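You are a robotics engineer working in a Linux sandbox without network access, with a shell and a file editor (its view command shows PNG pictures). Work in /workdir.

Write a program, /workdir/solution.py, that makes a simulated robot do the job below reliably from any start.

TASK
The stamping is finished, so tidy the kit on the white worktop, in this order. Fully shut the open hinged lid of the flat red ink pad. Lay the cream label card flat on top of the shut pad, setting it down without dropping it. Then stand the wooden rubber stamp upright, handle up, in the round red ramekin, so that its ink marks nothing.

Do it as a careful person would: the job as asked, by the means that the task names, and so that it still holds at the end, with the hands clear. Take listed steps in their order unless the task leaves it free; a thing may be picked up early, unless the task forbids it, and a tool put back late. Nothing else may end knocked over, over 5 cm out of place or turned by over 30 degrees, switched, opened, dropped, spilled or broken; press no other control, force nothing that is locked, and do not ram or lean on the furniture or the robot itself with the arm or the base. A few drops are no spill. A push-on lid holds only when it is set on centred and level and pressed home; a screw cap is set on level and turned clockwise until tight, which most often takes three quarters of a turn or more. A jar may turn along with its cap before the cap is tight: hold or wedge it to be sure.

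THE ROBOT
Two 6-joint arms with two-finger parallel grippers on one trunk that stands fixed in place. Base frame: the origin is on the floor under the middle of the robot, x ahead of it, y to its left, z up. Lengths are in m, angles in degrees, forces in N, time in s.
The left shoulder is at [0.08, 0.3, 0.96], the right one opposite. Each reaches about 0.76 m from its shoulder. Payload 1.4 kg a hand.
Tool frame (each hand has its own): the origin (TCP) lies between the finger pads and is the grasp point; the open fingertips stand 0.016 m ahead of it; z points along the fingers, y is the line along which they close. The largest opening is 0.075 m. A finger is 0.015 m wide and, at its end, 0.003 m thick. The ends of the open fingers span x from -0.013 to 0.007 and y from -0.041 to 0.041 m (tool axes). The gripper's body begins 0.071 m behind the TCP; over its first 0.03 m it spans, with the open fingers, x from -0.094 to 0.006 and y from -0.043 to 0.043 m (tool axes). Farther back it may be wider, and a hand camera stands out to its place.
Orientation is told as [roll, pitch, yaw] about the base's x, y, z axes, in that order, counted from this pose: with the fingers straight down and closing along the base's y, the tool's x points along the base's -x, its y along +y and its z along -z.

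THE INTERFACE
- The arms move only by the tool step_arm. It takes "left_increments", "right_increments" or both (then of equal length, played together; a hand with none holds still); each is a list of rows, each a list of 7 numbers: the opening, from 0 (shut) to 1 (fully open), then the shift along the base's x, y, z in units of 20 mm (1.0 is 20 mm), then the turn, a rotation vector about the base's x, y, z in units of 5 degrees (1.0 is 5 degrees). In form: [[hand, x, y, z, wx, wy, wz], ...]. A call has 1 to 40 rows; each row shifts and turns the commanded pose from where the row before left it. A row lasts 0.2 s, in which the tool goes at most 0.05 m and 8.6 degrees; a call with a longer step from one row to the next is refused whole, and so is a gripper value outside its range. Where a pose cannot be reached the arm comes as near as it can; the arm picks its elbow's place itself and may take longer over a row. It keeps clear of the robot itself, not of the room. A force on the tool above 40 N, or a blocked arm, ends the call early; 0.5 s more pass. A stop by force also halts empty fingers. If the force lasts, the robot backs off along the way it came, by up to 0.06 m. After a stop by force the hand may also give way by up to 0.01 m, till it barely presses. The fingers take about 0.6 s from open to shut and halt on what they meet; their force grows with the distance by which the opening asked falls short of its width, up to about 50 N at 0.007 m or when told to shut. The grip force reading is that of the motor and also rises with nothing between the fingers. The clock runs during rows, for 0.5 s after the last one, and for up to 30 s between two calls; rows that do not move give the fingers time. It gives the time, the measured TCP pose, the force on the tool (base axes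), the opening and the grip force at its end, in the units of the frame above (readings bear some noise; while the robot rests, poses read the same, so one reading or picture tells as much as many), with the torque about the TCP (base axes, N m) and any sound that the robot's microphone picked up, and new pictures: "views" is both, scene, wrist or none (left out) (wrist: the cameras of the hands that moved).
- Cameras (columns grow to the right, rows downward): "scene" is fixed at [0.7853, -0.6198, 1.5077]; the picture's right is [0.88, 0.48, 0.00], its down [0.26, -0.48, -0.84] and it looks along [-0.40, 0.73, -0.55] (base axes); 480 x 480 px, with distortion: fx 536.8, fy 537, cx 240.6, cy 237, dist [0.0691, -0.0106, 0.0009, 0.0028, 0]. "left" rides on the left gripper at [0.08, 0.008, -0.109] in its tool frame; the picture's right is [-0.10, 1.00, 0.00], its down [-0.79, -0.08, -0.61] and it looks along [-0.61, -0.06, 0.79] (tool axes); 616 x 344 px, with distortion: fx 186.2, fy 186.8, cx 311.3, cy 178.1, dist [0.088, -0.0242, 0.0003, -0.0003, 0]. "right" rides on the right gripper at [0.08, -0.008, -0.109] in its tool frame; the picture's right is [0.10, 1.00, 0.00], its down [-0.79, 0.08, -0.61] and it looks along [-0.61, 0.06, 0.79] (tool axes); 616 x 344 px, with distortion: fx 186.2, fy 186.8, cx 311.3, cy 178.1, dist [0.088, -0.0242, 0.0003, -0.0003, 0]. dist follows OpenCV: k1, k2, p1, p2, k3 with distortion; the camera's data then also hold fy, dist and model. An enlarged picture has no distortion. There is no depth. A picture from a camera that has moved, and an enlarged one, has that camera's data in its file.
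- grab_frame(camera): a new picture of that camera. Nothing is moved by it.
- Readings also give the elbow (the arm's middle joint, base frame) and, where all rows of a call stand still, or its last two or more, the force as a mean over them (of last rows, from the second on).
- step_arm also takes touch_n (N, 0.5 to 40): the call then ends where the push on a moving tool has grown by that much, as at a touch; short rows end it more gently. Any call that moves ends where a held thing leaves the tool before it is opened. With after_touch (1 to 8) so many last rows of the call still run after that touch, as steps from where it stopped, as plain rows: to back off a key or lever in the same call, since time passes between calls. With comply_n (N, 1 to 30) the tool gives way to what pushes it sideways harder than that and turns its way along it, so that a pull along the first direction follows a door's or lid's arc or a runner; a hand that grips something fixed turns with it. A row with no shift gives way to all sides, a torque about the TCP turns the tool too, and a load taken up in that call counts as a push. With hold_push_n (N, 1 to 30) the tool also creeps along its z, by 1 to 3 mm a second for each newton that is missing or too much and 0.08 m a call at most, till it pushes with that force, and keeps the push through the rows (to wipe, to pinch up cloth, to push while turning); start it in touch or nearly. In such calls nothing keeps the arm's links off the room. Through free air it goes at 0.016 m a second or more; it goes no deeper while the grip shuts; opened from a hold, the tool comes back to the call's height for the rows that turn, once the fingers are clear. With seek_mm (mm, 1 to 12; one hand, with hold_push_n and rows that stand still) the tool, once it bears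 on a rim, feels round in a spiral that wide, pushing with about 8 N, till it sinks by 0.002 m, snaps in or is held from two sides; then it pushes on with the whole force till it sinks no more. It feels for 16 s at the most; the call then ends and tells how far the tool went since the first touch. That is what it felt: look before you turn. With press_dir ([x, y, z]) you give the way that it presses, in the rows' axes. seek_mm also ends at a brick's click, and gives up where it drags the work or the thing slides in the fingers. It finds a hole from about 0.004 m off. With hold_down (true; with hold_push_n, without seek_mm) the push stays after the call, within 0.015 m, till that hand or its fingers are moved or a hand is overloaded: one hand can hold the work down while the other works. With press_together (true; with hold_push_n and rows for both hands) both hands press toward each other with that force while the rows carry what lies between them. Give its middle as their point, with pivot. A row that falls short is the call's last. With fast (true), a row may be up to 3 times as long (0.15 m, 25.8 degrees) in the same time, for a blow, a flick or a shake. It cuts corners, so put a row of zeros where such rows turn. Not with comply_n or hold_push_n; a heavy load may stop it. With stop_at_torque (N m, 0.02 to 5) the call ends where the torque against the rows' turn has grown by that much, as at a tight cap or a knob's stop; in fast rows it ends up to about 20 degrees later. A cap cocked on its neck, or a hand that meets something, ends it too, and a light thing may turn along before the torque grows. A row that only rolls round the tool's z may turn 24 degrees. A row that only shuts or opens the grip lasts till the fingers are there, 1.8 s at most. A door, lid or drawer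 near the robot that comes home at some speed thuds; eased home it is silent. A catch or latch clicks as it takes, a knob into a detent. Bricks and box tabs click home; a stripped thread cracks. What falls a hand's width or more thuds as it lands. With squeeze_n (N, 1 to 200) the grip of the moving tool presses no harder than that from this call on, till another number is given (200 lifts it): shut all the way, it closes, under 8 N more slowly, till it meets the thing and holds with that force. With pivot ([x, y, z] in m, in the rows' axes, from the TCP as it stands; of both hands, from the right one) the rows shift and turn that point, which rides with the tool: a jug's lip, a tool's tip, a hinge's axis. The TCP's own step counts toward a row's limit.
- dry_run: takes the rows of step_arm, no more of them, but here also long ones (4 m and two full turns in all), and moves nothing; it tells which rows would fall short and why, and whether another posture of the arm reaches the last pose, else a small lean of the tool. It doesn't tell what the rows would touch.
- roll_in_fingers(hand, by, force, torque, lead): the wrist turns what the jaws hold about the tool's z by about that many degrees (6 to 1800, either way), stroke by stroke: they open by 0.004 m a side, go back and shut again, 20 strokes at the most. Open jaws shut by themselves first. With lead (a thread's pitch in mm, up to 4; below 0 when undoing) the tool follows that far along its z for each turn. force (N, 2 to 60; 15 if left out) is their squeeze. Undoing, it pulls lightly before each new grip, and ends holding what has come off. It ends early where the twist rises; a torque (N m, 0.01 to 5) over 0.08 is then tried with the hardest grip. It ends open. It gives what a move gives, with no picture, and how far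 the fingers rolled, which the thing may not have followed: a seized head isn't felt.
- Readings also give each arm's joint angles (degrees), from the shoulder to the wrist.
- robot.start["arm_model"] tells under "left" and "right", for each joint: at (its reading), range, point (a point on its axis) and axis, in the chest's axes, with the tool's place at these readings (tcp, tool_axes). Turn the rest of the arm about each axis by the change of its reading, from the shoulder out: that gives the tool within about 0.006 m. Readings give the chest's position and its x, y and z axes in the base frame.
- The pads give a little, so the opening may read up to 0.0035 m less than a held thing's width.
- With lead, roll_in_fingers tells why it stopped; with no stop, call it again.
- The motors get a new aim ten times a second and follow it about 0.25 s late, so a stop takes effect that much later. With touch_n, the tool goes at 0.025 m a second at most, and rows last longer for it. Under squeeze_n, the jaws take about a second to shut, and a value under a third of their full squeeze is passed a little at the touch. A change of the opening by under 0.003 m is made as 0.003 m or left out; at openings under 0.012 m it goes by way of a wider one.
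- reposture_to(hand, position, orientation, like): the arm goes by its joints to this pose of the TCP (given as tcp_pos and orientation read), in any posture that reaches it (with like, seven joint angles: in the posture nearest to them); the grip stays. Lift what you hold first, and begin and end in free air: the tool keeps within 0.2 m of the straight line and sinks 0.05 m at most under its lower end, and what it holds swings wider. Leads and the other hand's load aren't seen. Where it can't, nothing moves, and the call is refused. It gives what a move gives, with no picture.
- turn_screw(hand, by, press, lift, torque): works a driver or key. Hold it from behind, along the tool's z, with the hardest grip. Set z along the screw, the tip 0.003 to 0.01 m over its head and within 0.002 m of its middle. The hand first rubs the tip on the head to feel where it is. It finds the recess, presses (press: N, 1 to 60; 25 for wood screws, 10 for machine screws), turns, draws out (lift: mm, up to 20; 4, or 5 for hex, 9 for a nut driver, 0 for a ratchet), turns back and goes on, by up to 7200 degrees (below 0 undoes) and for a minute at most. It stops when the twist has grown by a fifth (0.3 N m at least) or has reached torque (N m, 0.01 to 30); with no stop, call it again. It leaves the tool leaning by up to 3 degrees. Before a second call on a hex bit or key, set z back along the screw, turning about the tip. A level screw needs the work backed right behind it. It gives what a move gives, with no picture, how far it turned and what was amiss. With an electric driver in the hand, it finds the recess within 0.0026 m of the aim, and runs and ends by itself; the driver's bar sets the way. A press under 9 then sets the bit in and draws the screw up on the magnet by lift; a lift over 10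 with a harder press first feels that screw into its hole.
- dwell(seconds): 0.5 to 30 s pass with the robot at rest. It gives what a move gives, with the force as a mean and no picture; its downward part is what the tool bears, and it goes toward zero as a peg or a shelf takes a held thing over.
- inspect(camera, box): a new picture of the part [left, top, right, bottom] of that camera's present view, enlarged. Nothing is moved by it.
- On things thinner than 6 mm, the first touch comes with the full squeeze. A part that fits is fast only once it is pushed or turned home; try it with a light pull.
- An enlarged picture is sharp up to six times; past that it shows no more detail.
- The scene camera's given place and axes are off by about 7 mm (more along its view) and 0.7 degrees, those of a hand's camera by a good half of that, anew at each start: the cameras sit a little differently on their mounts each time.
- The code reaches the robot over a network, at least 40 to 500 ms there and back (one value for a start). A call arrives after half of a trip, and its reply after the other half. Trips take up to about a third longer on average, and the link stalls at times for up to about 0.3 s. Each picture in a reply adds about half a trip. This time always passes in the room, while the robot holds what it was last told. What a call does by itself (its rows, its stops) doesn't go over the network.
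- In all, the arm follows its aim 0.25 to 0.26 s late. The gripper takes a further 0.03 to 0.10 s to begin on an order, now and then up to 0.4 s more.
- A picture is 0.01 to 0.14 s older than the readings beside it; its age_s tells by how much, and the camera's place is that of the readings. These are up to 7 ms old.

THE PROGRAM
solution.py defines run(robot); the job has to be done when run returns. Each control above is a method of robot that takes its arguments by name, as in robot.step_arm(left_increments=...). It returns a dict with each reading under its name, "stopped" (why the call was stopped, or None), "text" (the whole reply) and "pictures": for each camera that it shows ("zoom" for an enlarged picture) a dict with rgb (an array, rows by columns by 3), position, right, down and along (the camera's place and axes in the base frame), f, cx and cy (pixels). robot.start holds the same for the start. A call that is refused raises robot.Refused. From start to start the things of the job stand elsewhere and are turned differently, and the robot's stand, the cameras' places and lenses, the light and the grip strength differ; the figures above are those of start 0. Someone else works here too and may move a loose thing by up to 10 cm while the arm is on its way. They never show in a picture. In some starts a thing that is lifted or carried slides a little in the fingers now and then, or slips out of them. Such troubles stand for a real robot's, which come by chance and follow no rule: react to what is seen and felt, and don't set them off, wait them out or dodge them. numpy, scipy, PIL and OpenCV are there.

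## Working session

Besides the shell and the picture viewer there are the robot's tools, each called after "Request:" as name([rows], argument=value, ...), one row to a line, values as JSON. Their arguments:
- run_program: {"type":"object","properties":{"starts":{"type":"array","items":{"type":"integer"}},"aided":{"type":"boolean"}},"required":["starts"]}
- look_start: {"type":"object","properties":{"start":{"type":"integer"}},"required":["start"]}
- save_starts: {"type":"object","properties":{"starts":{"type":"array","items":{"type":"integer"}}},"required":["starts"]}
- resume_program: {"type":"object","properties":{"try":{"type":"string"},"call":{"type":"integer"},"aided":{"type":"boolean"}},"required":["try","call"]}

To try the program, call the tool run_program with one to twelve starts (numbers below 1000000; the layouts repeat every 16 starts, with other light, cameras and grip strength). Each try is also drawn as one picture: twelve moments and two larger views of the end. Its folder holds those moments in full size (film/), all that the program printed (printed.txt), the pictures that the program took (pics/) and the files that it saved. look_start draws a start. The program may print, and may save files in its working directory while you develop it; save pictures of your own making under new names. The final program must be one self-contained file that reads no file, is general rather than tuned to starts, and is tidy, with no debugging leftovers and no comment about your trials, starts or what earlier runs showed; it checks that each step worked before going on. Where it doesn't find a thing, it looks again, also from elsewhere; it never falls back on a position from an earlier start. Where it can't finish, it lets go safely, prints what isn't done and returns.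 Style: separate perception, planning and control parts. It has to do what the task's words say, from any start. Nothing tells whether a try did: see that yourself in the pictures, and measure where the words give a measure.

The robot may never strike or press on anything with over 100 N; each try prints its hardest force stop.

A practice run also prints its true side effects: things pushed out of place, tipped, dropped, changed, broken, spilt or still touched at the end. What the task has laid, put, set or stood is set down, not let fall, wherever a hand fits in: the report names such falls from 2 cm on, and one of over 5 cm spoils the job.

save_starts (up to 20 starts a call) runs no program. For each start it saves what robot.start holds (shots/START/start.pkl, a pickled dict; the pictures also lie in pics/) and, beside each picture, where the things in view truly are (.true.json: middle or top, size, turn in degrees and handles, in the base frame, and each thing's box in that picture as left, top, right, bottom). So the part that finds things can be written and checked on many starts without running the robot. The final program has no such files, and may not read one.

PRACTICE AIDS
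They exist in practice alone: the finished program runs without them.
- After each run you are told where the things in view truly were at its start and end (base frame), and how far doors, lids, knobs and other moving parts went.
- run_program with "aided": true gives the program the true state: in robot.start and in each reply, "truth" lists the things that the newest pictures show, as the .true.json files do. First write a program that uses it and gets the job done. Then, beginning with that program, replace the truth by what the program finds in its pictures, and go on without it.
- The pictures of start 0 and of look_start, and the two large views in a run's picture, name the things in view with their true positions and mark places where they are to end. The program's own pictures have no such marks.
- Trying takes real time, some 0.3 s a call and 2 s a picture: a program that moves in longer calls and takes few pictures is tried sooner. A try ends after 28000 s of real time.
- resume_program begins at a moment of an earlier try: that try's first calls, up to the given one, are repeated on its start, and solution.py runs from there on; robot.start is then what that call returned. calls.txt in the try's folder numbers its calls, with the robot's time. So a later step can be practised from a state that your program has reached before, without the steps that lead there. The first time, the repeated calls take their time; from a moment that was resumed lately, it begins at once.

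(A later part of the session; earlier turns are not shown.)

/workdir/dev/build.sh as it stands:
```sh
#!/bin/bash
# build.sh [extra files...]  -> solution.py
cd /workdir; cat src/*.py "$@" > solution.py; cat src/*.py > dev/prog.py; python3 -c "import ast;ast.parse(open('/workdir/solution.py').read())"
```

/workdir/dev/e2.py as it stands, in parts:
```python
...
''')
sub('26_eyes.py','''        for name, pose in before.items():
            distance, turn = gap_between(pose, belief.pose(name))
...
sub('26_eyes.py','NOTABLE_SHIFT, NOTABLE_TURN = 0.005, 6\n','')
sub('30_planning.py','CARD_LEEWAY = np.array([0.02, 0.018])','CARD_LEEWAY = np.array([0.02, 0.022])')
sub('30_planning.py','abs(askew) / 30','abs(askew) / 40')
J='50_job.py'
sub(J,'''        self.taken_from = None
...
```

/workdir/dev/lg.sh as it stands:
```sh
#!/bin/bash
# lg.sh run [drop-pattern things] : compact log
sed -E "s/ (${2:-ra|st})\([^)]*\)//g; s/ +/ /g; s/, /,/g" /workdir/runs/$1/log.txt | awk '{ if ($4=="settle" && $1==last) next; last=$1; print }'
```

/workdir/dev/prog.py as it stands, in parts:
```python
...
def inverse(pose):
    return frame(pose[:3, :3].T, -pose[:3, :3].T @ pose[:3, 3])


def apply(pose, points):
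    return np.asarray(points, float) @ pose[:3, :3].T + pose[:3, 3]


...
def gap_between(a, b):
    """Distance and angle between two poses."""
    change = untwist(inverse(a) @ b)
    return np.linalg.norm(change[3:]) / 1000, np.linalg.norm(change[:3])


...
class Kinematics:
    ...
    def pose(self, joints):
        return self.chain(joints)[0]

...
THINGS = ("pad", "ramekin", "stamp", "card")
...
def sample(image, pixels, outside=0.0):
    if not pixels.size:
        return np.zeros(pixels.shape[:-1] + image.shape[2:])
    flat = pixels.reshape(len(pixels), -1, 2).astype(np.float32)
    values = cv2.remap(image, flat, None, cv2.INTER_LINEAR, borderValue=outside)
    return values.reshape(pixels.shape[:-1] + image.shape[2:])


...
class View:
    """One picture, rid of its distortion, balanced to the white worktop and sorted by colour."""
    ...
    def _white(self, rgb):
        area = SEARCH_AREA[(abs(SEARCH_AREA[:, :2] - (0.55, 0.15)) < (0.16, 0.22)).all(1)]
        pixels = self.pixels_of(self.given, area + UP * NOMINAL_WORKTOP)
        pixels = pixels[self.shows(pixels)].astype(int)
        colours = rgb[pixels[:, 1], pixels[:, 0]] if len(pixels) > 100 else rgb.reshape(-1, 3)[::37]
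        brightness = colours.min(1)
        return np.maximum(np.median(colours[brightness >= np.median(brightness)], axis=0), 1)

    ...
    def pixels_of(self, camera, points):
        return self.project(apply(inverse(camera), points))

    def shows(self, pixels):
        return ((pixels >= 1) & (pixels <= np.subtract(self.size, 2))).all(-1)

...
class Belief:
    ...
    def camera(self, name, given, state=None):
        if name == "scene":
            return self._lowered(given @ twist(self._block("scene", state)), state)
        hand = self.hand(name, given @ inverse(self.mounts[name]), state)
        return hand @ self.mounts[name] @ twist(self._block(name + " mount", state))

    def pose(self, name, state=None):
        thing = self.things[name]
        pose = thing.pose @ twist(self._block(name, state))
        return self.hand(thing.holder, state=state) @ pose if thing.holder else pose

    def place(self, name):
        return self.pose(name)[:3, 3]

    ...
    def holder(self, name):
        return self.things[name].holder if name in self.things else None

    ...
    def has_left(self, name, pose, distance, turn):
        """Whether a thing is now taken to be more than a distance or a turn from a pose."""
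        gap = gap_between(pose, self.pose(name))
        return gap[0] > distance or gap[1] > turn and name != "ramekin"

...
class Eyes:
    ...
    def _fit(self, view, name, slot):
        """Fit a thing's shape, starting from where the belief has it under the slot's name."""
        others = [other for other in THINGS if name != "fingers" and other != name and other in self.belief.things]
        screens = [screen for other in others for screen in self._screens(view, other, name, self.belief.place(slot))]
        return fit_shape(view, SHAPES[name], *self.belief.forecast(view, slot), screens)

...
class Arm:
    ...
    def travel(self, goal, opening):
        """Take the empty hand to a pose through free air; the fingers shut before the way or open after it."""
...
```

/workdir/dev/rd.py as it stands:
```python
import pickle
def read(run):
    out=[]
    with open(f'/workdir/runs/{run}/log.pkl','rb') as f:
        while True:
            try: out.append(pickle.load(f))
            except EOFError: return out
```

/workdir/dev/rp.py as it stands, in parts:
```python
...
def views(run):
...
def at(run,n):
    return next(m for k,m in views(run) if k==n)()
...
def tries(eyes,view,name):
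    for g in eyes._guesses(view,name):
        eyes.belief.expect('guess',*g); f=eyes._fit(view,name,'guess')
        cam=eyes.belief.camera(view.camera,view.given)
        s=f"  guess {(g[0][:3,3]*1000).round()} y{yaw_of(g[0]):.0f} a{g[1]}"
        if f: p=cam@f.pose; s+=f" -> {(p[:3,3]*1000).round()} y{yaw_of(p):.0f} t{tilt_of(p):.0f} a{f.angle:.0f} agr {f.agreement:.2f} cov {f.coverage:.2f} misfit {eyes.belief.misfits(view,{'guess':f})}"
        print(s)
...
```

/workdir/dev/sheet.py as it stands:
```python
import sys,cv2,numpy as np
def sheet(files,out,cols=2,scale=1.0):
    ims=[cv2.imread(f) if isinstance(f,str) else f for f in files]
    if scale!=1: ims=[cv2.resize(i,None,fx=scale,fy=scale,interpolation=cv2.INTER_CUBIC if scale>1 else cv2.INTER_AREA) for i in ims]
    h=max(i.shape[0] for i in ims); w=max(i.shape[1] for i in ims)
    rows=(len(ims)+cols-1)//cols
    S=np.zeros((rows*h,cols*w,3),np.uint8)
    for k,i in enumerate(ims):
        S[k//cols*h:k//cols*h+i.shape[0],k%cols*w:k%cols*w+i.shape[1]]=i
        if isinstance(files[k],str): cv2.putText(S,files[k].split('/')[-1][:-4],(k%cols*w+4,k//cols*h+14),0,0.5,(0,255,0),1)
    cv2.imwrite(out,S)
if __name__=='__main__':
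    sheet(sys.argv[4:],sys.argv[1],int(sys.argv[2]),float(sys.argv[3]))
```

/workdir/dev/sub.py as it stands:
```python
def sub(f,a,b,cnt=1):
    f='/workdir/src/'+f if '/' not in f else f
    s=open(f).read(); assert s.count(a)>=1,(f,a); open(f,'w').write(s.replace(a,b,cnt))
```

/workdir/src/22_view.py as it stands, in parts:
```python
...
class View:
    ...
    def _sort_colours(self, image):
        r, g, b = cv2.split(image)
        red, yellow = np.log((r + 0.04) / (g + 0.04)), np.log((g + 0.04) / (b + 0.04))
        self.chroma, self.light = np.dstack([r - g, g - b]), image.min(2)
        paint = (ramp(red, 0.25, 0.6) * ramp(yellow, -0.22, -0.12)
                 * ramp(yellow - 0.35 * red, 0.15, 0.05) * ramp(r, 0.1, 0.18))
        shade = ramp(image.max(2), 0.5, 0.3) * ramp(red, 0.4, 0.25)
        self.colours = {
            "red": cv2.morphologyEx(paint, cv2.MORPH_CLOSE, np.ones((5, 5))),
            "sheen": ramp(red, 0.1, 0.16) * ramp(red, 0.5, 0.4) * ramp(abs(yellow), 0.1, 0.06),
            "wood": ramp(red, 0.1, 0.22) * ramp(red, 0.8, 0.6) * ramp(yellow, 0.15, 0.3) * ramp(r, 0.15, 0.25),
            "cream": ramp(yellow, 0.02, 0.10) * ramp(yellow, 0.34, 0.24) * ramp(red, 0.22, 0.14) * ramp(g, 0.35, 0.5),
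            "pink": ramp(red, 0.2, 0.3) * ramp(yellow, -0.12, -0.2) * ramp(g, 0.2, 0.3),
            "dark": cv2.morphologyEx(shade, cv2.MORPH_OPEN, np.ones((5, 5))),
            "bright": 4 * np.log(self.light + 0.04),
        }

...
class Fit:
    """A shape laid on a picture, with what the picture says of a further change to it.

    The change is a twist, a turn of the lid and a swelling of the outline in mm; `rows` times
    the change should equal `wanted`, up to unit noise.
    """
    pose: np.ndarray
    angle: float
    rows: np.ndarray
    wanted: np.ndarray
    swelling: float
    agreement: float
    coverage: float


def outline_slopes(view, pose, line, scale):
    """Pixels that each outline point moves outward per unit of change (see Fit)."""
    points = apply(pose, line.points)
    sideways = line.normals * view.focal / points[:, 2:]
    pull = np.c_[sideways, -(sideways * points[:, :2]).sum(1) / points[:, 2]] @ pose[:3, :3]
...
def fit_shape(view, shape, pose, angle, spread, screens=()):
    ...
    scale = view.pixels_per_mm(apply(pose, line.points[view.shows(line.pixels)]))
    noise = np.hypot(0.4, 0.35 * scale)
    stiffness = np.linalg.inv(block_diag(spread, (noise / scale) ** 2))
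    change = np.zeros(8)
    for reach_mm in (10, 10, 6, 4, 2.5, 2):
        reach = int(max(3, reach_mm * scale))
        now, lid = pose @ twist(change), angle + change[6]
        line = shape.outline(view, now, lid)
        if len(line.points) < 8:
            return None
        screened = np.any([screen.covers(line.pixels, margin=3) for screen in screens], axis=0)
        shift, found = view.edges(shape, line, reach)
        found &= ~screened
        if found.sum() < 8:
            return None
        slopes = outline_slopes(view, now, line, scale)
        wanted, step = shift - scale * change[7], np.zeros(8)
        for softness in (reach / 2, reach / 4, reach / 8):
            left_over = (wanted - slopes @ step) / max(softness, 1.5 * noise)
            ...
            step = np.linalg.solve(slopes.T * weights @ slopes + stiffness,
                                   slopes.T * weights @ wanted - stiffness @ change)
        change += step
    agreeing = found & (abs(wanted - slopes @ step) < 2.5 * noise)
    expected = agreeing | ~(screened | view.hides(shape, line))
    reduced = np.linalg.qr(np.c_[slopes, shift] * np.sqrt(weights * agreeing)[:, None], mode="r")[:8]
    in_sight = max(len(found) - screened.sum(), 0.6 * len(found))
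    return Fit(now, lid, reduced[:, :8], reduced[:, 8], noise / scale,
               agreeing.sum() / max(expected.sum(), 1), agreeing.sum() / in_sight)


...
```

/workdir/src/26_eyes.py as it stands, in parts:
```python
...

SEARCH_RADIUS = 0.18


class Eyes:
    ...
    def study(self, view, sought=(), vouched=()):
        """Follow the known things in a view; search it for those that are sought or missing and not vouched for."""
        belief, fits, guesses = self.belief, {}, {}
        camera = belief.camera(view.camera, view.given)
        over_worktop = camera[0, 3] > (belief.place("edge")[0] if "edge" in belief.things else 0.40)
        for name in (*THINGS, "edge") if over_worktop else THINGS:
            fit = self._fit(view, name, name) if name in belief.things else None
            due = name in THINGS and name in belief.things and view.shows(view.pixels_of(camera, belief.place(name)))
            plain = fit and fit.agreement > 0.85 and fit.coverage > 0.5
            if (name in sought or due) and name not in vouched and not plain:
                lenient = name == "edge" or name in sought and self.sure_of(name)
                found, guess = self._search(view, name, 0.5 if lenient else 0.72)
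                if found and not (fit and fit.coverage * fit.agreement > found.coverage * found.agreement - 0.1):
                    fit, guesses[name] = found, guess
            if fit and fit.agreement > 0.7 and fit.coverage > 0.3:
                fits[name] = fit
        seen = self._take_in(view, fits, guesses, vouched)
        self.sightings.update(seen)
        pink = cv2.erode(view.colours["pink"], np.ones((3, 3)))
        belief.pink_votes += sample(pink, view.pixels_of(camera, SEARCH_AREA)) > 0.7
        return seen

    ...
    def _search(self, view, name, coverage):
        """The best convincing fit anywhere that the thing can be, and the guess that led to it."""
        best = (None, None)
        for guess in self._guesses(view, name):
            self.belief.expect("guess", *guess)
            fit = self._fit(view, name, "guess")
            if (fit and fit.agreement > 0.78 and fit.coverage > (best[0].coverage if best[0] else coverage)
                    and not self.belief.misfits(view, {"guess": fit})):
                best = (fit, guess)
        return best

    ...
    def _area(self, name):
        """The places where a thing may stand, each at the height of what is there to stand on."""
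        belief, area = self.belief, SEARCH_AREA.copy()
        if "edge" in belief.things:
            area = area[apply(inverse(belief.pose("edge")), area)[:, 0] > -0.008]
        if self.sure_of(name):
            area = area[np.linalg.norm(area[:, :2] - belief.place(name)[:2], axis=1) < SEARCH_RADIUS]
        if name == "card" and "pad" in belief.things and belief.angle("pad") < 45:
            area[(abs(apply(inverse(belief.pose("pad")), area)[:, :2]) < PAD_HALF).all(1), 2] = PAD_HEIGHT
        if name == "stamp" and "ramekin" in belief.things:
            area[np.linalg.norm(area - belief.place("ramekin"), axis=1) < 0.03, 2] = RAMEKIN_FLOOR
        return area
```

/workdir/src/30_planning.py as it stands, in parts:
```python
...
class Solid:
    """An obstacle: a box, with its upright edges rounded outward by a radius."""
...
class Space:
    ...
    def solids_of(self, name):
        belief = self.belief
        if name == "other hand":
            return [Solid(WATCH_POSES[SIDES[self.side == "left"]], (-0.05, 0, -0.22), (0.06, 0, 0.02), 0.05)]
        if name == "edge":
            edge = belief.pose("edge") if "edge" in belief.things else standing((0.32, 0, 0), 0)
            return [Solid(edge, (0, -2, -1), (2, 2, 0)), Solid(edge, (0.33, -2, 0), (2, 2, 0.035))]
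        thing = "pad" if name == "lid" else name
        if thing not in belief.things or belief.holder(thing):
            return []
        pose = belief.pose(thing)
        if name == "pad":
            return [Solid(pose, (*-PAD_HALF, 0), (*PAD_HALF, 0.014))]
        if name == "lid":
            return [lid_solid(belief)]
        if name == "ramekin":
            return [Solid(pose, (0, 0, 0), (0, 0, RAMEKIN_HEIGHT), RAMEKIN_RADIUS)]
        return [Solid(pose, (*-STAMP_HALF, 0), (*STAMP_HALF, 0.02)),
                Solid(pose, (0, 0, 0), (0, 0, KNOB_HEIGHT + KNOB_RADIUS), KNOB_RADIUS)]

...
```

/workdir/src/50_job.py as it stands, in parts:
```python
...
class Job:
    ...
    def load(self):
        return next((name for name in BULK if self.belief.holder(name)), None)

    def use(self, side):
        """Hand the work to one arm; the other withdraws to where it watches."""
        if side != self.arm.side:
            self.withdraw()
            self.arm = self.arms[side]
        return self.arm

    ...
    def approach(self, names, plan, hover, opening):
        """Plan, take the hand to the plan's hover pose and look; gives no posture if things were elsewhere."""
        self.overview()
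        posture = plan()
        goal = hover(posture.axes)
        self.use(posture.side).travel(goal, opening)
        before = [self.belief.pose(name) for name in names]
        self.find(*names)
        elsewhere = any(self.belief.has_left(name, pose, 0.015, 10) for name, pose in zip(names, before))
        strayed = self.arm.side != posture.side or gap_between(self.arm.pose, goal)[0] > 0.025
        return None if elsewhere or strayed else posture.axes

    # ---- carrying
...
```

```bash
cd /workdir; dev/lg.sh 018_start204 'ra|st|pa' | sed -n '/== pinch_card 61/,/== pinch_card 102/p' | cut -c1-130 | head -50; cat runs/018_start204/printed.txt | sort | uniq -c
```

```text
== pinch_card 61
 v062 sc saw prs-- want moved E ca(392,-10,-0,y110,t0) lid0.0 e378
 v063 ri saw pr-c- want moved E ca(393,-10,-0,y110,t0) lid0.0 e378
 65 117s l grip tip[319,305,262] err[-1.6,-1.3,3.3] w75.0 T ca(392,-11,1,y110,t0) lid0.0
 65 117s l travel tip[319,305,262] err[-1.6,-1.3,3.3] w75.0 T ca(392,-11,1,y110,t0) lid0.0
 66 118s r grip tip[304,-195,259] err[-2.3,-0.8,-0.1] w71.0 T ca(392,-11,1,y110,t0) lid-0.0
 67 122s r travel tip[350,1,96] err[-1.9,-1.0,3.4] w71.0 T ca(392,-11,1,y110,t0) lid0.0
 v068 ri saw pr--- want c moved E ca(393,-10,-0,y110,t0) lid0.0 e378
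 v069 sc saw ----- want c moved E ca(393,-10,-0,y110,t0) lid0.0 e378
 v070 le saw pr--- want c moved E ca(393,-10,-0,y110,t0) lid0.0 e378
 72 130s r grip tip[307,-194,260] err[-2.7,0.1,1.4] w75.0 T ca(392,-11,1,y110,t0) lid0.0
 72 130s r travel tip[307,-194,260] err[-2.7,0.1,1.4] w75.0 T ca(392,-11,1,y110,t0) lid0.0
 73 132s l travel tip[349,269,194] err[0.5,0.5,-2.3] w75.0 T ca(392,-11,1,y110,t0) lid0.0
 v074 le saw prs-- want c moved E ca(393,-10,-0,y110,t0) lid0.0 e378
 v075 le saw p---- want c moved E ca(393,-10,-0,y110,t0) lid0.0 e378
 v076 sc saw ----- want c moved E ca(393,-10,-0,y110,t0) lid0.0 e378
 v077 ri saw prs-- want c moved E ca(393,-11,-0,y110,t0) lid0.0 e378
 78 140s l travel tip[468,136,175] err[-1.9,-0.2,-1.8] w75.0 T ca(392,-11,1,y110,t0) lid-0.0
 v079 le saw p---e want c moved E ca(392,-11,-0,y110,t0) lid0.0 e378
 v080 le saw p---e want c moved E ca(392,-11,-0,y110,t0) lid0.0 e378
 v081 sc saw ----- want c moved E ca(392,-11,-0,y110,t0) lid0.0 e378
 v082 ri saw prsc- want c moved E ca(392,-11,-0,y110,t0) lid0.0 e378
== pinch_card 82
 v083 sc saw prs-- want moved E ca(392,-11,-0,y110,t0) lid0.0 e378
 v084 ri saw prsc- want moved E ca(392,-11,-0,y110,t0) lid0.0 e378
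 85 151s l travel tip[322,309,262] err[-0.1,-0.2,2.5] w75.0 T ca(392,-11,1,y110,t0) lid0.0
 86 152s r grip tip[305,-194,261] err[-2.8,0.1,2.2] w71.0 T ca(392,-11,1,y110,t0) lid0.0
 87 156s r travel tip[351,2,91] err[-1.0,1.0,-2.0] w71.0 T ca(392,-11,1,y110,t0) lid0.0
 v088 ri saw pr--- want c moved E ca(392,-11,-0,y110,t0) lid0.0 e378
 v089 sc saw ----- want c moved E ca(392,-11,-0,y110,t0) lid0.0 e378
 v090 le saw pr--- want c moved E ca(392,-11,-0,y110,t0) lid0.0 e378
 92 164s r grip tip[308,-196,260] err[-2.1,-2.4,1.1] w75.0 T ca(392,-11,1,y110,t0) lid-0.0
 92 164s r travel tip[308,-196,260] err[-2.1,-2.4,1.1] w75.0 T ca(392,-11,1,y110,t0) lid-0.0
 93 166s l travel tip[349,269,195] err[0.4,0.6,-2.0] w75.0 T ca(392,-11,1,y110,t0) lid0.0
 v094 le saw prs-- want c moved E ca(392,-11,-0,y110,t0) lid0.0 e378
 v095 le saw p---- want c moved E ca(392,-11,-0,y110,t0) lid0.0 e378
 v096 sc saw ----- want c moved E ca(392,-11,-0,y110,t0) lid0.0 e378
 v097 ri saw prs-- want c moved E ca(392,-10,-0,y110,t0) lid0.0 e378
 98 173s l travel tip[470,134,176] err[-0.2,-1.5,-2.0] w75.0 T ca(392,-11,1,y110,t0) lid0.0
 v099 le saw p---e want c moved E ca(392,-11,-0,y110,t0) lid0.0 e377
 v100 le saw p---e want c moved E ca(392,-10,-0,y110,t0) lid0.0 e377
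 v101 sc saw ----- want c moved E ca(392,-10,-0,y110,t0) lid0.0 e377
 v102 ri saw prsc- want c moved E ca(392,-10,-0,y110,t0) lid0.0 e377
== pinch_card 102
      1 Done: the pad is shut, the card lies on it and the stamp stands in the ramekin.
      1 tip21 press33 drag46 pinch61 pinch82 pinch102 pinch125 pinch145 pinch165 pinch185 pinch205 pinch225 pinch245 pinch268 pinch288 pinch308 pinch328 put343 grasp357 put368 review393 calls 400 sim 686s real 975s
```

```bash
cd /workdir; dev/lg.sh 018_start107 'ra|st|ca' | grep -B5 -A4 '!!' | cut -c1-190 | head -30
```

```text
 v029 le saw pr-c- want p moved E pa(426,113,-0,y-107,t0) lid3.8 e378
 30 38s l glide tip[410,113,30] err[-2.0,-3.7,-0.7] w0.0 T pa(426,114,0,y-106,t0) lid3.6
 31 39s l settle tip[413,117,31] err[0.9,0.7,-0.2] w0.0 T pa(426,114,0,y-106,t0) lid3.6
 v032 le saw pr-c- want p moved E pa(427,113,-0,y-107,t0) lid3.8 e379
 33 40s l press tip[411,119,23] err[-1.3,2.3,-1.9] w0.0 T pa(426,114,0,y-106,t0) lid2.5
 !! 34 click stopped in row 4 (left hand): the force on the tool passed its limit at 40 N (the readings are from after the stop); the commanded pose is now the measured one
 35 43s l glide tip[410,119,73] err[-2.0,1.5,0.6] w0.0 T pa(426,113,0,y-106,t0) lid-0.0
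 v036 le saw pr-c- want p moved E pa(427,113,-0,y-107,t0) lid0.2 e378
== drag_card 36
 v037 sc saw prsce want moved E pa(428,114,-1,y-107,t0) lid0.0 e379
```

```bash
cd /workdir/dev; R=../runs/018_start204; python3 sheet.py ../pics/s204.png 3 0.8 $R/v068.jpg $R/v069.jpg $R/v070.jpg $R/v079.jpg $R/v077.jpg $R/v082.jpg; export OMP_NUM_THREADS=1; python3 - <<'E'
from rp import *
for n in (68,69,70,77,79):
    eyes,v,s=at('018_start204',n); f=eyes._fit(v,'card','card'); print(n,f and (round(f.agreement,2),round(f.coverage,2)))
E
```

```text
68 None
69 (np.float64(0.25), np.float64(0.19))
70 (np.float64(0.42), np.float64(0.33))
77 (np.float64(0.42), np.float64(0.36))
79 (np.float64(0.73), np.float64(0.17))
```

View /workdir/pics/s204.png

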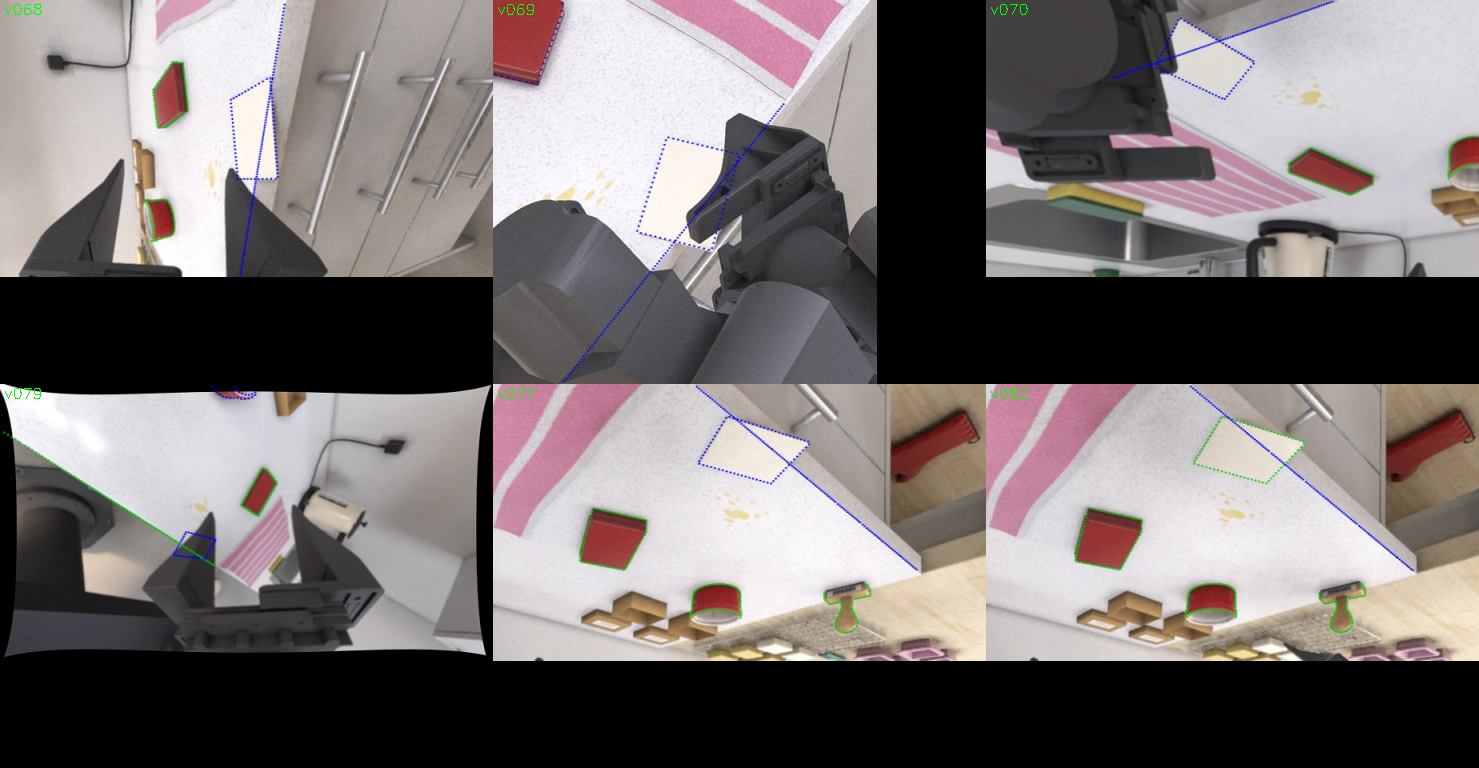

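```bash
cd /workdir/dev; export OMP_NUM_THREADS=1; cat > cardcol.py <<'E'
from rp import *
import glob,os
# colour inside/outside the card's outline per view (card at rest on the worktop)
def stats(run,only=None,verbose=False):
    out=[]
    for n,make in views(run):
        if only and n not in only: continue
        if not only and (n<8 or n%3): continue
        eyes,v,s=make(); b=eyes.belief
        if 'card' not in b.things or b.holder('card') or b.place('card')[2]>.005: continue
        cam=b.camera(v.camera,v.given); P=b.pose('card')
        g=np.array([(x,y,0) for x in np.linspace(-1,1,9) for y in np.linspace(-1,1,7)]); ins=g*[.033,.019,0]; o=g[(abs(g[:,:2]).max(1)==1)]*[.055,.04,0]
        o=apply(P,o); o=o[o[:,0]>b.place('edge')[0]+.005] if 'edge' in b.things else o
        pi,po=v.pixels_of(cam,apply(P,ins)),v.pixels_of(cam,o); pi,po=pi[v.shows(pi)],po[v.shows(po)]
        if len(pi)<30 or len(po)<8: continue
        rgb=v.rgb.astype(np.float32) if hasattr(v,'rgb') else None
        a,c=sample(rgb,pi),sample(rgb,po); a,c=a[a.min(1)>90],c[c.min(1)>90]
        if len(a)<20 or len(c)<6: continue
        w=v._white(rgb); a,c=np.median(a,0),np.median(c,0); Y=lambda p:np.log((p[1]/w[1]+.04)/(p[2]/w[2]+.04)); Rr=lambda p:np.log((p[0]/w[0]+.04)/(p[1]/w[1]+.04))
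        out.append((Y(a),Y(c),Rr(a),Rr(c)))
        if verbose: print(n,v.camera,a.round(),c.round(),w.round(),np.round(out[-1],3))
    return np.array(out)
if __name__=='__main__':
    stats('018_start204',(68,69,70,77,79,82),True)
    for d in sorted(glob.glob('/workdir/runs/018*')+glob.glob('/workdir/runs/014*')):
        o=stats(os.path.basename(d)); print(os.path.basename(d),len(o),'card yellow',np.percentile(o[:,0],(0,50,100)).round(3),'ground',np.percentile(o[:,1],(0,50,100)).round(3),'diff min',(o[:,0]-o[:,1]).min().round(3))
E
grep -n "rgb" vis.py | head -3; timeout 500 python3 cardcol.py
```

```text
9:    b=eyes.belief; im=view.rgb[...,::-1].copy(); im=cv2.resize(im,None,fx=scale,fy=scale,interpolation=cv2.INTER_CUBIC)
18:    r=_u(self,p); self.rgb=r[0].clip(0,255).astype(np.uint8); return r
68 right [254. 247. 238.] [243. 240. 245.] [249. 245. 247.] [ 0.046 -0.011  0.011 -0.001]
69 scene [253. 246. 239.] [243. 240. 247.] [246. 243. 248.] [ 0.049 -0.006  0.017 -0.001]
70 left [222. 218. 212.] [214. 214. 221.] [216. 216. 222.] [ 0.051 -0.005  0.018  0.001]
77 right [240. 233. 222.] [232. 229. 232.] [245. 241. 243.] [ 0.055 -0.005  0.014 -0.003]
82 right [227. 218. 205.] [213. 211. 213.] [235. 231. 234.] [ 0.07  -0.     0.022 -0.004]
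014_start100 9 card yellow [0.059 0.07  0.074] ground [-0.006  0.002  0.005] diff min 0.057
014_start101 8 card yellow [0.059 0.069 0.072] ground [-0.007 -0.002  0.006] diff min 0.062
014_start102 10 card yellow [0.006 0.067 0.077] ground [-0.013 -0.003  0.032] diff min -0.026
014_start103 10 card yellow [0.044 0.061 0.073] ground [-0.013 -0.005  0.011] diff min 0.045
014_start107 32 card yellow [-0.008  0.005  0.076] ground [-0.029  0.002  0.014] diff min -0.007
014_start109 11 card yellow [0.059 0.066 0.076] ground [-0.008  0.     0.018] diff min 0.053
014_start110 8 card yellow [0.013 0.064 0.071] ground [-0.008 -0.     0.014] diff min 0.017
014_start112 3 card yellow [0.065 0.069 0.078] ground [-0.004  0.002  0.007] diff min 0.067
014_start3 10 card yellow [0.058 0.076 0.09 ] ground [-0.01   0.006  0.012] diff min 0.066
014_start9 9 card yellow [0.025 0.069 0.079] ground [-0.003  0.001  0.028] diff min -0.003
018_start107 6 card yellow [0.035 0.069 0.072] ground [-0.026 -0.002  0.007] diff min 0.061
018_start200 8 card yellow [0.063 0.069 0.079] ground [-0.01  -0.001  0.008] diff min 0.063
018_start201 10 card yellow [0.054 0.062 0.08 ] ground [-0.016 -0.007  0.015] diff min 0.062
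018_start202 8 card yellow [0.062 0.067 0.068] ground [-0.004 -0.     0.001] diff min 0.065
018_start203 8 card yellow [0.065 0.07  0.073] ground [-0.004 -0.001  0.005] diff min 0.06
018_start204 49 card yellow [-0.013  0.055  0.073] ground [-0.03  -0.004  0.008] diff min -0.021
018_start205 10 card yellow [0.061 0.066 0.07 ] ground [-0.008 -0.004  0.024] diff min 0.041
018_start206 9 card yellow [-0.011  0.064  0.073] ground [-0.014 -0.006  0.005] diff min 0.002
018_start207 11 card yellow [0.064 0.07  0.093] ground [-0.009  0.001  0.01 ] diff min 0.065
018_start9 12 card yellow [0.022 0.073 0.08 ] ground [-0.012  0.     0.04 ] diff min -0.018
```

```bash
cd /workdir/dev; export OMP_NUM_THREADS=1 OPENBLAS_NUM_THREADS=1; python3 - <<'E'
from rp import *
import pickle
o=[]
for n in range(56):
    s=pickle.load(open(f'/workdir/shots/{n}/start.pkl','rb')); v=View('scene',s['pictures']['scene']); o.append(v._white(v.rgb.astype(np.float32)).round().astype(int).tolist())
print(sorted(o,key=lambda w:-max(w))[:8],np.percentile(np.max(o,1),(0,25,50,75,100)))
E
python3 - <<'E'
from sub import sub
sub('50_job.py','''        elsewhere = any(self.belief.has_left(name, pose, 0.015, 10) for name, pose in zip(names, before))
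        strayed = self.arm.side != posture.side or gap_between(self.arm.pose, goal)[0] > 0.025
        return None if elsewhere or strayed else posture.axes
''','''        if any(self.belief.has_left(name, pose, 0.015, 10) for name, pose in zip(names, before)):
            return None
        if self.arm.side != posture.side or gap_between(self.arm.pose, goal)[0] > 0.025:
            self.use(posture.side).travel(goal, opening)
        return posture.axes
''')
E
./build.sh dev/hook.py; timeout 500 python3 ev.py 018 -q
```

```text
[[235, 241, 251], [246, 245, 238], [246, 235, 229], [231, 231, 242], [224, 225, 230], [228, 213, 212], [224, 220, 214], [222, 215, 204]] [153.   186.25 198.   208.25 251.  ]
018_start107: mean err 1.4 p90 2.1 missed 1/48 14s
018_start200: mean err 1.3 p90 2.3 missed 6/59 17s
018_start201: mean err 1.1 p90 1.6 missed 9/73 31s
018_start202: mean err 0.7 p90 1.3 missed 2/50 19s
018_start203: mean err 1.5 p90 2.5 missed 3/49 15s
018_start204: mean err 2.3 p90 3.6 missed 141/195 64s
018_start205: mean err 0.8 p90 1.5 missed 3/50 18s
018_start206: mean err 1.1 p90 2.0 missed 4/52 24s
018_start207: mean err 0.8 p90 1.5 missed 8/58 25s
018_start9: mean err 1.1 p90 2.0 missed 1/56 24s
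```

```bash
cd /workdir/dev; export OMP_NUM_THREADS=1 OPENBLAS_NUM_THREADS=1; sed -i 's/"cream": ramp(yellow, 0.02, 0.10)/"cream": ramp(yellow, 0.008, 0.064)/' ../src/22_view.py; ./build.sh dev/hook.py; timeout 560 python3 ev.py 018 -q
```

```text
018_start107: mean err 1.5 p90 2.4 missed 2/48 15s
018_start200: mean err 1.1 p90 2.0 missed 3/59 17s
018_start201: mean err 1.1 p90 1.6 missed 8/73 29s
018_start202: mean err 0.7 p90 1.3 missed 1/50 17s
018_start203: mean err 1.4 p90 2.4 missed 2/49 16s
018_start204: mean err 1.9 p90 2.9 missed 61/195 54s
018_start205: mean err 0.7 p90 1.4 missed 3/50 17s
018_start206: mean err 1.0 p90 1.8 missed 3/52 19s
018_start207: mean err 0.8 p90 1.7 missed 7/58 23s
018_start9: mean err 2.0 p90 2.1 missed 0/56 22s
```

```bash
cd /workdir/dev; export OMP_NUM_THREADS=1 OPENBLAS_NUM_THREADS=1; python3 - <<'E'
from rp import *
for n in (68,69,70,77,79):
    eyes,v,s=at('018_start204',n); f=eyes._fit(v,'card','card'); print(n,f and (round(f.agreement,2),round(f.coverage,2)))
E
timeout 200 python3 ev.py 018_start9 -b | cut -c1-130 | head -12; ./lg.sh 018_start9 'ra|st|ca' | sed -n '/== tip_lid 13/,/== press_lid 46/p' | grep -v "grip\|glide" | cut -c1-120
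```

```text
68 (np.float64(0.82), np.float64(0.59))
69 (np.float64(0.98), np.float64(0.69))
70 (np.float64(0.98), np.float64(0.6))
77 (np.float64(0.92), np.float64(0.66))
79 (np.float64(1.0), np.float64(0.2))
018_start9: mean err 2.0 p90 2.1 missed 0/56 22s
   v134 le saw -rsc- want s mv c pa(-1,-1) ra(0,-0) st(-0,0) ca(164,44) lid0
== tip_lid 13
 v014 sc saw prsce want moved E pa(529,125,0,y172,t0) lid93.1 e380
 v015 ri saw prsc- want moved E pa(530,125,0,y172,t0) lid93.2 e380
 17 29s l travel tip[495,63,129] err[-1.6,1.8,-3.6] w0.0 T pa(526,125,0,y174,t0) lid92.2
 v018 le saw p--c- want p moved E pa(529,126,0,y173,t0) lid93.0 e380
 v020 le saw p--c- want p moved E pa(528,127,0,y173,t0) lid93.0 e379
 v022 le saw p--c- want p moved E pa(528,127,0,y173,t0) lid92.9 e379
 23 38s l brush tip[532,139,45] err[1.0,1.7,-3.2] w0.0 T pa(597,122,0,y159,t0) lid91.9
 v025 le saw p--c- want p moved E pa(597,123,0,y159,t0) lid-7.4 e379
== press_lid 25
 v026 sc saw prsce want moved E pa(597,124,0,y158,t0) lid1.6 e379
 v027 ri saw prsc- want moved E pa(599,124,0,y158,t0) lid95.1 e379
 29 49s l travel tip[320,309,264] err[-3.0,-0.8,4.8] w75.0 T pa(597,122,0,y159,t0) lid91.9
 31 54s r travel tip[584,80,125] err[1.2,0.2,5.7] w0.0 T pa(597,122,0,y159,t0) lid91.9
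 v032 ri saw pr--- want p moved E pa(598,123,0,y159,t0) lid94.2 e379
== tip_lid 32
 v033 sc saw prsce want moved E pa(598,123,0,y159,t0) lid93.5 e379
 v034 le saw prsc- want moved E pa(598,122,0,y159,t0) lid93.1 e379
 36 61s r travel tip[311,-193,257] err[1.2,1.0,-2.0] w75.0 T pa(597,122,0,y159,t0) lid91.9
 38 66s l travel tip[551,70,130] err[-0.4,2.7,-2.8] w0.0 T pa(597,122,0,y159,t0) lid91.9
 v039 le saw p--c- want p moved E pa(598,123,0,y159,t0) lid92.8 e379
 v041 le saw p--c- want p moved E pa(597,123,0,y159,t0) lid92.5 e378
 v043 le saw p--c- want p moved E pa(597,123,0,y159,t0) lid92.3 e378
 44 74s l brush tip[602,136,46] err[0.5,3.4,-3.0] w0.0 T pa(596,121,0,y159,t0) lid3.6
 v046 le saw p--c- want p moved E pa(597,124,0,y159,t0) lid3.7 e378
== press_lid 46
```

```bash
cd /workdir/dev; export OMP_NUM_THREADS=1 OPENBLAS_NUM_THREADS=1; python3 ev.py 018_start9 -q -s134 >/dev/null; R=../runs/018_start9; python3 sheet.py ../pics/s9.png 3 0.8 $R/v025.jpg $R/v026.jpg ../pics/e_018_start9_134.png; python3 - <<'E'
from rp import *
for n in (25,26):
    eyes,v,s=at('018_start9',n); eyes.sightings.update(THINGS*2); f=eyes._fit(v,'pad','pad'); print(n,f and (round(f.agreement,2),round(f.coverage,2))); tries(eyes,v,'pad')
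eyes,v,s=at('018_start9',134); eyes.sightings.update(THINGS*2); f=eyes._fit(v,'card','card'); print(n,f and (round(f.agreement,2),round(f.coverage,2))); tries(eyes,v,'card')
E
```

```text
25 (np.float64(0.85), np.float64(0.84))
  guess [600. 120.   0.] y156 a92 -> [602. 125.  -1.] y161 t1 a91 agr 0.95 cov 0.76 misfit []
  guess [556. 132.   0.] y168 a2 -> [599. 123.  -0.] y159 t1 a-7 agr 0.85 cov 0.84 misfit []
  guess [612. 160.   0.] y168 a125 -> [610. 143.  -1.] y164 t2 a105 agr 0.46 cov 0.45 misfit []
  guess [552. 168.   0.] y120 a92
26 (np.float64(0.86), np.float64(0.84))
  guess [596. 124.   0.] y156 a2 -> [597. 123.   1.] y158 t0 a2 agr 0.85 cov 0.84 misfit []
  guess [556. 140.   0.] y156 a2 -> [555. 139.   0.] y159 t0 a4 agr 0.43 cov 0.42 misfit []
  guess [640. 112.   0.] y156 a2 -> [625. 112.  -0.] y159 t0 a4 agr 0.46 cov 0.45 misfit []
  guess [580. 160.   0.] y84 a2 -> [575. 153.   0.] y80 t4 a13 agr 0.35 cov 0.35 misfit ['guess']
26 (np.float64(0.81), np.float64(0.43))
  guess [648.  36.   0.] y-24 a0
  guess [704. 160.   0.] y-12 a0 -> [749. 150.  -1.] y-13 t3 a0 agr 0.87 cov 0.87 misfit []
  guess [752. 156.   0.] y0 a0 -> [758. 152.  -3.] y-3 t3 a0 agr 0.93 cov 0.93 misfit []
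  guess [588. 100.  18.] y-12 a0 -> [583.  98.  18.] y-11 t0 a0 agr 0.71 cov 0.40 misfit []
```

View /workdir/pics/s9.png

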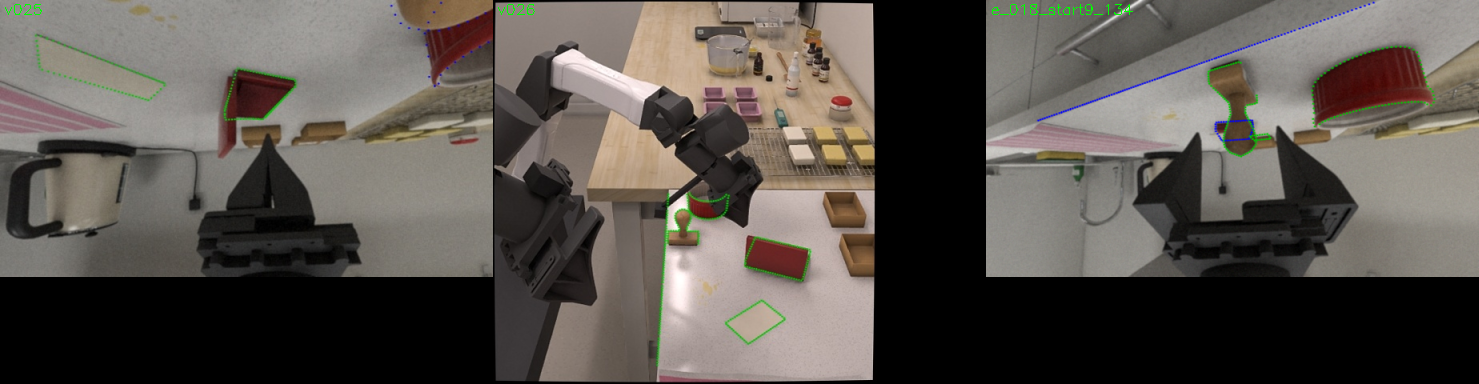

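```bash
cd /workdir/dev; export OMP_NUM_THREADS=1 OPENBLAS_NUM_THREADS=1; python3 - <<'E'
from sub import sub
sub('22_view.py','''    agreement: float
    coverage: float
''','''    agreement: float
    coverage: float
    support: int

    @property
    def merit(self):
        return self.support * self.agreement**2
''')
sub('22_view.py','''    The change is a twist, a turn of the lid and a swelling of the outline in mm; `rows` times
    the change should equal `wanted`, up to unit noise.
''','''    The change is a twist, a turn of the lid and a swelling of the outline in mm; `rows` times
    the change should equal `wanted`, up to unit noise. `support` counts the outline points that
    lie on an edge; `agreement` is their share of those in plain sight, `coverage` that of all.
''')
sub('22_view.py','agreeing.sum() / in_sight)','agreeing.sum() / in_sight, agreeing.sum())')
sub('22_view.py','''            if len(line.points) < 8:
                continue
            pixels = view.project''','''            if len(line.points) < 8 or min(cv2.minAreaRect(line.pixels.astype(np.float32))[1]) < 8:
                continue
            pixels = view.project''')
sub('26_eyes.py','plain = fit and fit.agreement > 0.85 and fit.coverage > 0.5','plain = fit and fit.agreement > (0.92 if belief.things[name].angle else 0.85) and fit.coverage > 0.5')
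sub('26_eyes.py','if found and not (fit and fit.coverage * fit.agreement > found.coverage * found.agreement - 0.1):','if found and not (fit and 1.25 * fit.merit > found.merit):')
sub('26_eyes.py','''            if (fit and fit.agreement > 0.78 and fit.coverage > (best[0].coverage if best[0] else coverage)
''','''            if (fit and fit.agreement > 0.78 and fit.coverage > coverage and not (best[0] and best[0].merit > fit.merit)
''')
sub('26_eyes.py','''            area = area[apply(inverse(belief.pose("edge")), area)[:, 0] > -0.008]
''','''            inside = apply(inverse(belief.pose("edge")), area)[:, 0]
            area = area[(inside > -0.008) & (inside < FREE_DEPTH)]
''')
sub('26_eyes.py','SEARCH_RADIUS = 0.18\n','SEARCH_RADIUS = 0.18\nFREE_DEPTH = 0.33  # the strip of the worktop that the arms work on\n')
sub('30_planning.py','Solid(edge, (0.33, -2, 0), (2, 2, 0.035))','Solid(edge, (FREE_DEPTH, -2, 0), (2, 2, 0.035))')
sub('/workdir/dev/rp.py','cov {f.coverage:.2f}','cov {f.coverage:.2f} merit {f.merit:.0f}')
E
./build.sh dev/hook.py; python3 - <<'E'
from rp import *
for n in (25,26):
    eyes,v,s=at('018_start9',n); eyes.sightings.update(THINGS*2); f=eyes._fit(v,'pad','pad'); print(n,f and (round(f.agreement,2),round(f.coverage,2),f.merit)); tries(eyes,v,'pad')
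E
timeout 500 python3 ev.py 018 -q
```

```text
25 (np.float64(0.85), np.float64(0.84), np.float64(44.722837305310556))
  guess [600. 120.   0.] y156 a92 -> [602. 125.  -1.] y161 t1 a91 agr 0.95 cov 0.76 merit 74 misfit []
  guess [556. 132.   0.] y168 a2 -> [599. 123.  -0.] y159 t1 a-7 agr 0.85 cov 0.84 merit 55 misfit []
  guess [612. 160.   0.] y168 a125 -> [610. 143.  -1.] y164 t2 a105 agr 0.46 cov 0.45 merit 10 misfit []
  guess [552. 168.   0.] y120 a92
26 (np.float64(0.86), np.float64(0.84), np.float64(45.97376543209877))
  guess [596. 124.   0.] y156 a2 -> [597. 123.   1.] y158 t0 a2 agr 0.85 cov 0.84 merit 45 misfit []
  guess [556. 140.   0.] y156 a2 -> [555. 139.   0.] y159 t0 a4 agr 0.43 cov 0.42 merit 6 misfit []
  guess [640. 112.   0.] y156 a2 -> [625. 112.  -0.] y159 t0 a4 agr 0.46 cov 0.45 merit 7 misfit []
  guess [580. 160.   0.] y84 a2 -> [575. 153.   0.] y80 t4 a13 agr 0.35 cov 0.35 merit 3 misfit ['guess']
018_start107: mean err 1.5 p90 2.4 missed 2/48 17s
018_start200: mean err 1.1 p90 2.0 missed 3/59 17s
018_start201: mean err 0.9 p90 1.6 missed 8/73 30s
018_start202: mean err 0.7 p90 1.3 missed 2/50 19s
018_start203: mean err 1.4 p90 2.4 missed 2/49 18s
018_start204: mean err 1.9 p90 3.0 missed 61/195 52s
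018_start205: mean err 0.8 p90 1.4 missed 3/50 21s
018_start206: mean err 1.0 p90 1.8 missed 3/52 20s
018_start207: mean err 0.8 p90 1.5 missed 7/58 21s
018_start9: mean err 1.0 p90 2.1 missed 0/56 21s
```

```bash
cd /workdir; dev/lg.sh 018_start200 'ra|st' | sed -n '/== drag_card 33/,/== grasp/p' | grep -v " grip tip.*w75\| travel \| glide " | sed -E 's/ lid[-0-9.]+//; s/ e[0-9]+$//' | cut -c1-130 | awk '/drag_card 57/{skip=1} /put_card/{skip=0} !skip'
```

```text
== drag_card 33
 v034 sc saw prs-e want moved E pa(588,340,-0,y-13,t0) ca(459,112,0,y107,t0)
 v035 ri saw prsc- want moved E pa(588,340,-0,y-13,t0) ca(459,112,0,y107,t0)
 v037 le saw ---c- want c moved c E pa(588,340,-0,y-13,t0) ca(520,144,-0,y107,t0)
 v038 sc saw ---c- want c moved c E pa(587,340,-0,y-13,t0) ca(522,146,-0,y108,t0)
 v040 le saw ---c- want c moved E pa(587,340,-0,y-13,t0) ca(522,147,-0,y108,t0)
== drag_card 40
 v041 sc saw prsce want moved E pa(587,340,-0,y-13,t0) ca(522,146,-0,y108,t0)
 v042 ri saw -rsc- want moved E pa(588,340,-0,y-13,t0) ca(523,146,-0,y108,t0)
 v044 le saw p--c- want c moved E pa(588,340,-0,y-13,t0) ca(523,146,-0,y107,t0)
 48 70s l settle tip[539,145,10] err[0.8,0.7,0.1] w0.0 T pa(593,337,0,y-13,t0) ca(527,142,1,y107,t0)
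 49 72s l press tip[536,145,3] err[-2.7,1.0,-1.7] w0.0 T pa(593,337,0,y-13,t0) ca(527,142,1,y107,t0)
 v050 le saw ---c- want c moved E pa(587,340,-0,y-13,t0) ca(522,146,-0,y107,t0)
 55 82s l slide tip[398,147,5] err[-0.7,8.9,-1.4] w0.0 T pa(593,337,0,y-13,t0) ca(403,145,1,y106,t0)
 v057 le saw p--c- want c moved E pa(587,340,-0,y-13,t0) ca(398,147,-0,y106,t0)
== put_card 95
 v098 le saw p--c- want p moved p E pa(588,350,-0,y-13,t0) ca(589,348,58,y168,t34)
 v099 sc saw p--c- want p moved p E pa(588,343,-0,y-13,t0) ca(591,349,57,y163,t34)
 v101 le saw p--c- want p moved p E pa(587,353,-0,y-13,t0) ca(591,349,58,y163,t34)
 v103 le saw p--c- want p moved E pa(587,354,-0,y-13,t0) ca(591,349,58,y163,t34)
 v104 sc saw p---- want c moved p E pa(588,343,-0,y-13,t0) ca(591,350,58,y163,t34)
 v105 ri saw p---- want c moved p E pa(588,343,-0,y-13,t0) ca(591,350,58,y163,t34)
 107 160s l settle tip[585,341,54] err[0.2,0.5,0.8] w0.3 T pa(593,337,0,y-13,t0) ca(596,342,44,y163,t36)
 v108 le saw p--c- want p moved p E pa(588,354,-0,y-14,t0) ca(588,352,47,y162,t35)
 v109 sc saw p--c- want p moved p E pa(587,343,-0,y-13,t0) ca(591,349,48,y163,t36)
 115 169s l settle tip[585,341,49] err[0.6,0.4,2.6] w0.3 T pa(593,340,0,y-11,t0) ca(596,346,38,y164,t35)
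 116 172s l grip tip[583,342,42] err[-2.5,-0.7,-3.8] w50.1 T pa(593,341,0,y-11,t0) ca(596,349,18,y164,t0)
 117 178s l brush tip[558,296,79] err[-0.3,0.2,-3.7] w50.1 T pa(591,341,0,y-11,t0) ca(594,351,18,y164,t0)
 v118 le saw p---- want cp moved E pa(586,344,0,y-13,t0) ca(587,343,18,y165,t0)
 v119 sc saw ----- want cp moved E pa(586,344,0,y-13,t0) ca(587,343,18,y165,t0)
 v120 ri saw -r-c- want cp moved E pa(586,344,0,y-13,t0) ca(587,355,18,y165,t0)
== grasp_stamp 120
```

```bash
cd /workdir; dev/lg.sh 018_start201 'pa|ca' | sed -n '/== put_stamp 118/,/== review/p' | grep -v " glide " | sed -E 's/ lid[-0-9.]+//; s/ e[0-9]+$//' | cut -c1-130
```

```text
== put_stamp 118
 v121 le saw prsc- want r moved c E ra(467,306,0,y8,t0) st(469,302,71,y16,t1)
 123 182s l settle tip[475,306,106] err[-1.9,0.2,-2.1] w30.2 T ra(467,304,0,y-135,t0) st(465,306,61,y-162,t1)
 v124 le saw prs-- want sr moved E ra(467,305,0,y8,t0) st(465,307,62,y16,t0)
 v125 sc saw -r--- want sr moved E ra(467,305,-0,y9,t0) st(465,307,62,y16,t0)
 v126 ri saw prsc- want sr moved E ra(467,305,-0,y9,t0) st(464,307,62,y17,t0)
 v128 le saw prsc- want sr moved E ra(467,305,-0,y9,t0) st(467,304,55,y16,t0)
 v130 le saw prs-- want sr moved E ra(467,305,-0,y9,t0) st(467,304,35,y16,t1)
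 132 189s l settle tip[478,305,59] err[-0.0,0.7,-1.4] w30.2 T ra(467,304,0,y-135,t0) st(467,302,15,y-163,t0)
 v133 le saw prs-- want sr moved s E ra(467,305,-0,y9,t0) st(483,303,9,y11,t2)
 v134 sc saw ----- want sr moved s E ra(467,305,-0,y9,t0) st(483,303,9,y11,t2)
 v135 ri saw pr-c- want sr moved s E ra(467,305,-0,y9,t0) st(482,303,9,y11,t2)
== put_stamp 135
 v138 le saw pr--- want r moved E ra(467,305,-0,y9,t0) st(468,303,68,y12,t0)
 v140 le saw pr-c- want sr moved E ra(467,305,-0,y8,t0) st(466,304,64,y12,t0)
 v141 sc saw -r--- want sr moved E ra(467,305,-0,y9,t0) st(466,304,64,y12,t0)
 v142 ri saw prsc- want sr moved s E ra(467,305,-0,y9,t0) st(453,311,67,y17,t2)
== put_stamp 142
 v145 le saw prsc- want r moved E ra(467,305,-0,y9,t0) st(465,300,73,y18,t1)
 v147 le saw prs-- want sr moved E ra(467,305,-0,y9,t0) st(469,304,63,y17,t1)
 v148 sc saw -r--- want sr moved E ra(467,305,-0,y9,t0) st(469,303,63,y17,t1)
 v149 ri saw prsc- want sr moved E ra(467,305,-0,y9,t0) st(469,304,63,y17,t1)
 v151 le saw prsc- want sr moved E ra(467,305,-0,y9,t0) st(467,305,53,y17,t1)
 v153 le saw prs-- want sr moved E ra(467,305,-0,y9,t0) st(467,306,36,y17,t1)
 155 210s l settle tip[478,305,60] err[0.1,-0.8,-0.4] w30.2 T ra(467,304,0,y-135,t0) st(467,306,15,y-162,t1)
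 v156 le saw prs-- want sr moved E ra(467,305,-0,y9,t0) st(468,306,15,y17,t1)
 157 212s l brush tip[480,307,53] err[1.5,-0.5,2.5] w30.2 T ra(467,304,0,y-135,t0) st(469,306,8,y-162,t1)
 158 214s l grip tip[481,306,52] err[2.1,-1.2,1.5] w55.1 T ra(467,304,0,y-135,t0) st(469,305,8,y-162,t0)
 v160 le saw prsc- want sr moved E ra(467,305,-0,y9,t0) st(470,306,8,y14,t0)
 v161 sc saw -r--- want sr moved E ra(467,305,-0,y9,t0) st(470,305,8,y13,t0)
 v162 ri saw prsc- want sr moved E ra(467,304,-0,y10,t0) st(469,305,8,y13,t0)
== review 162
```

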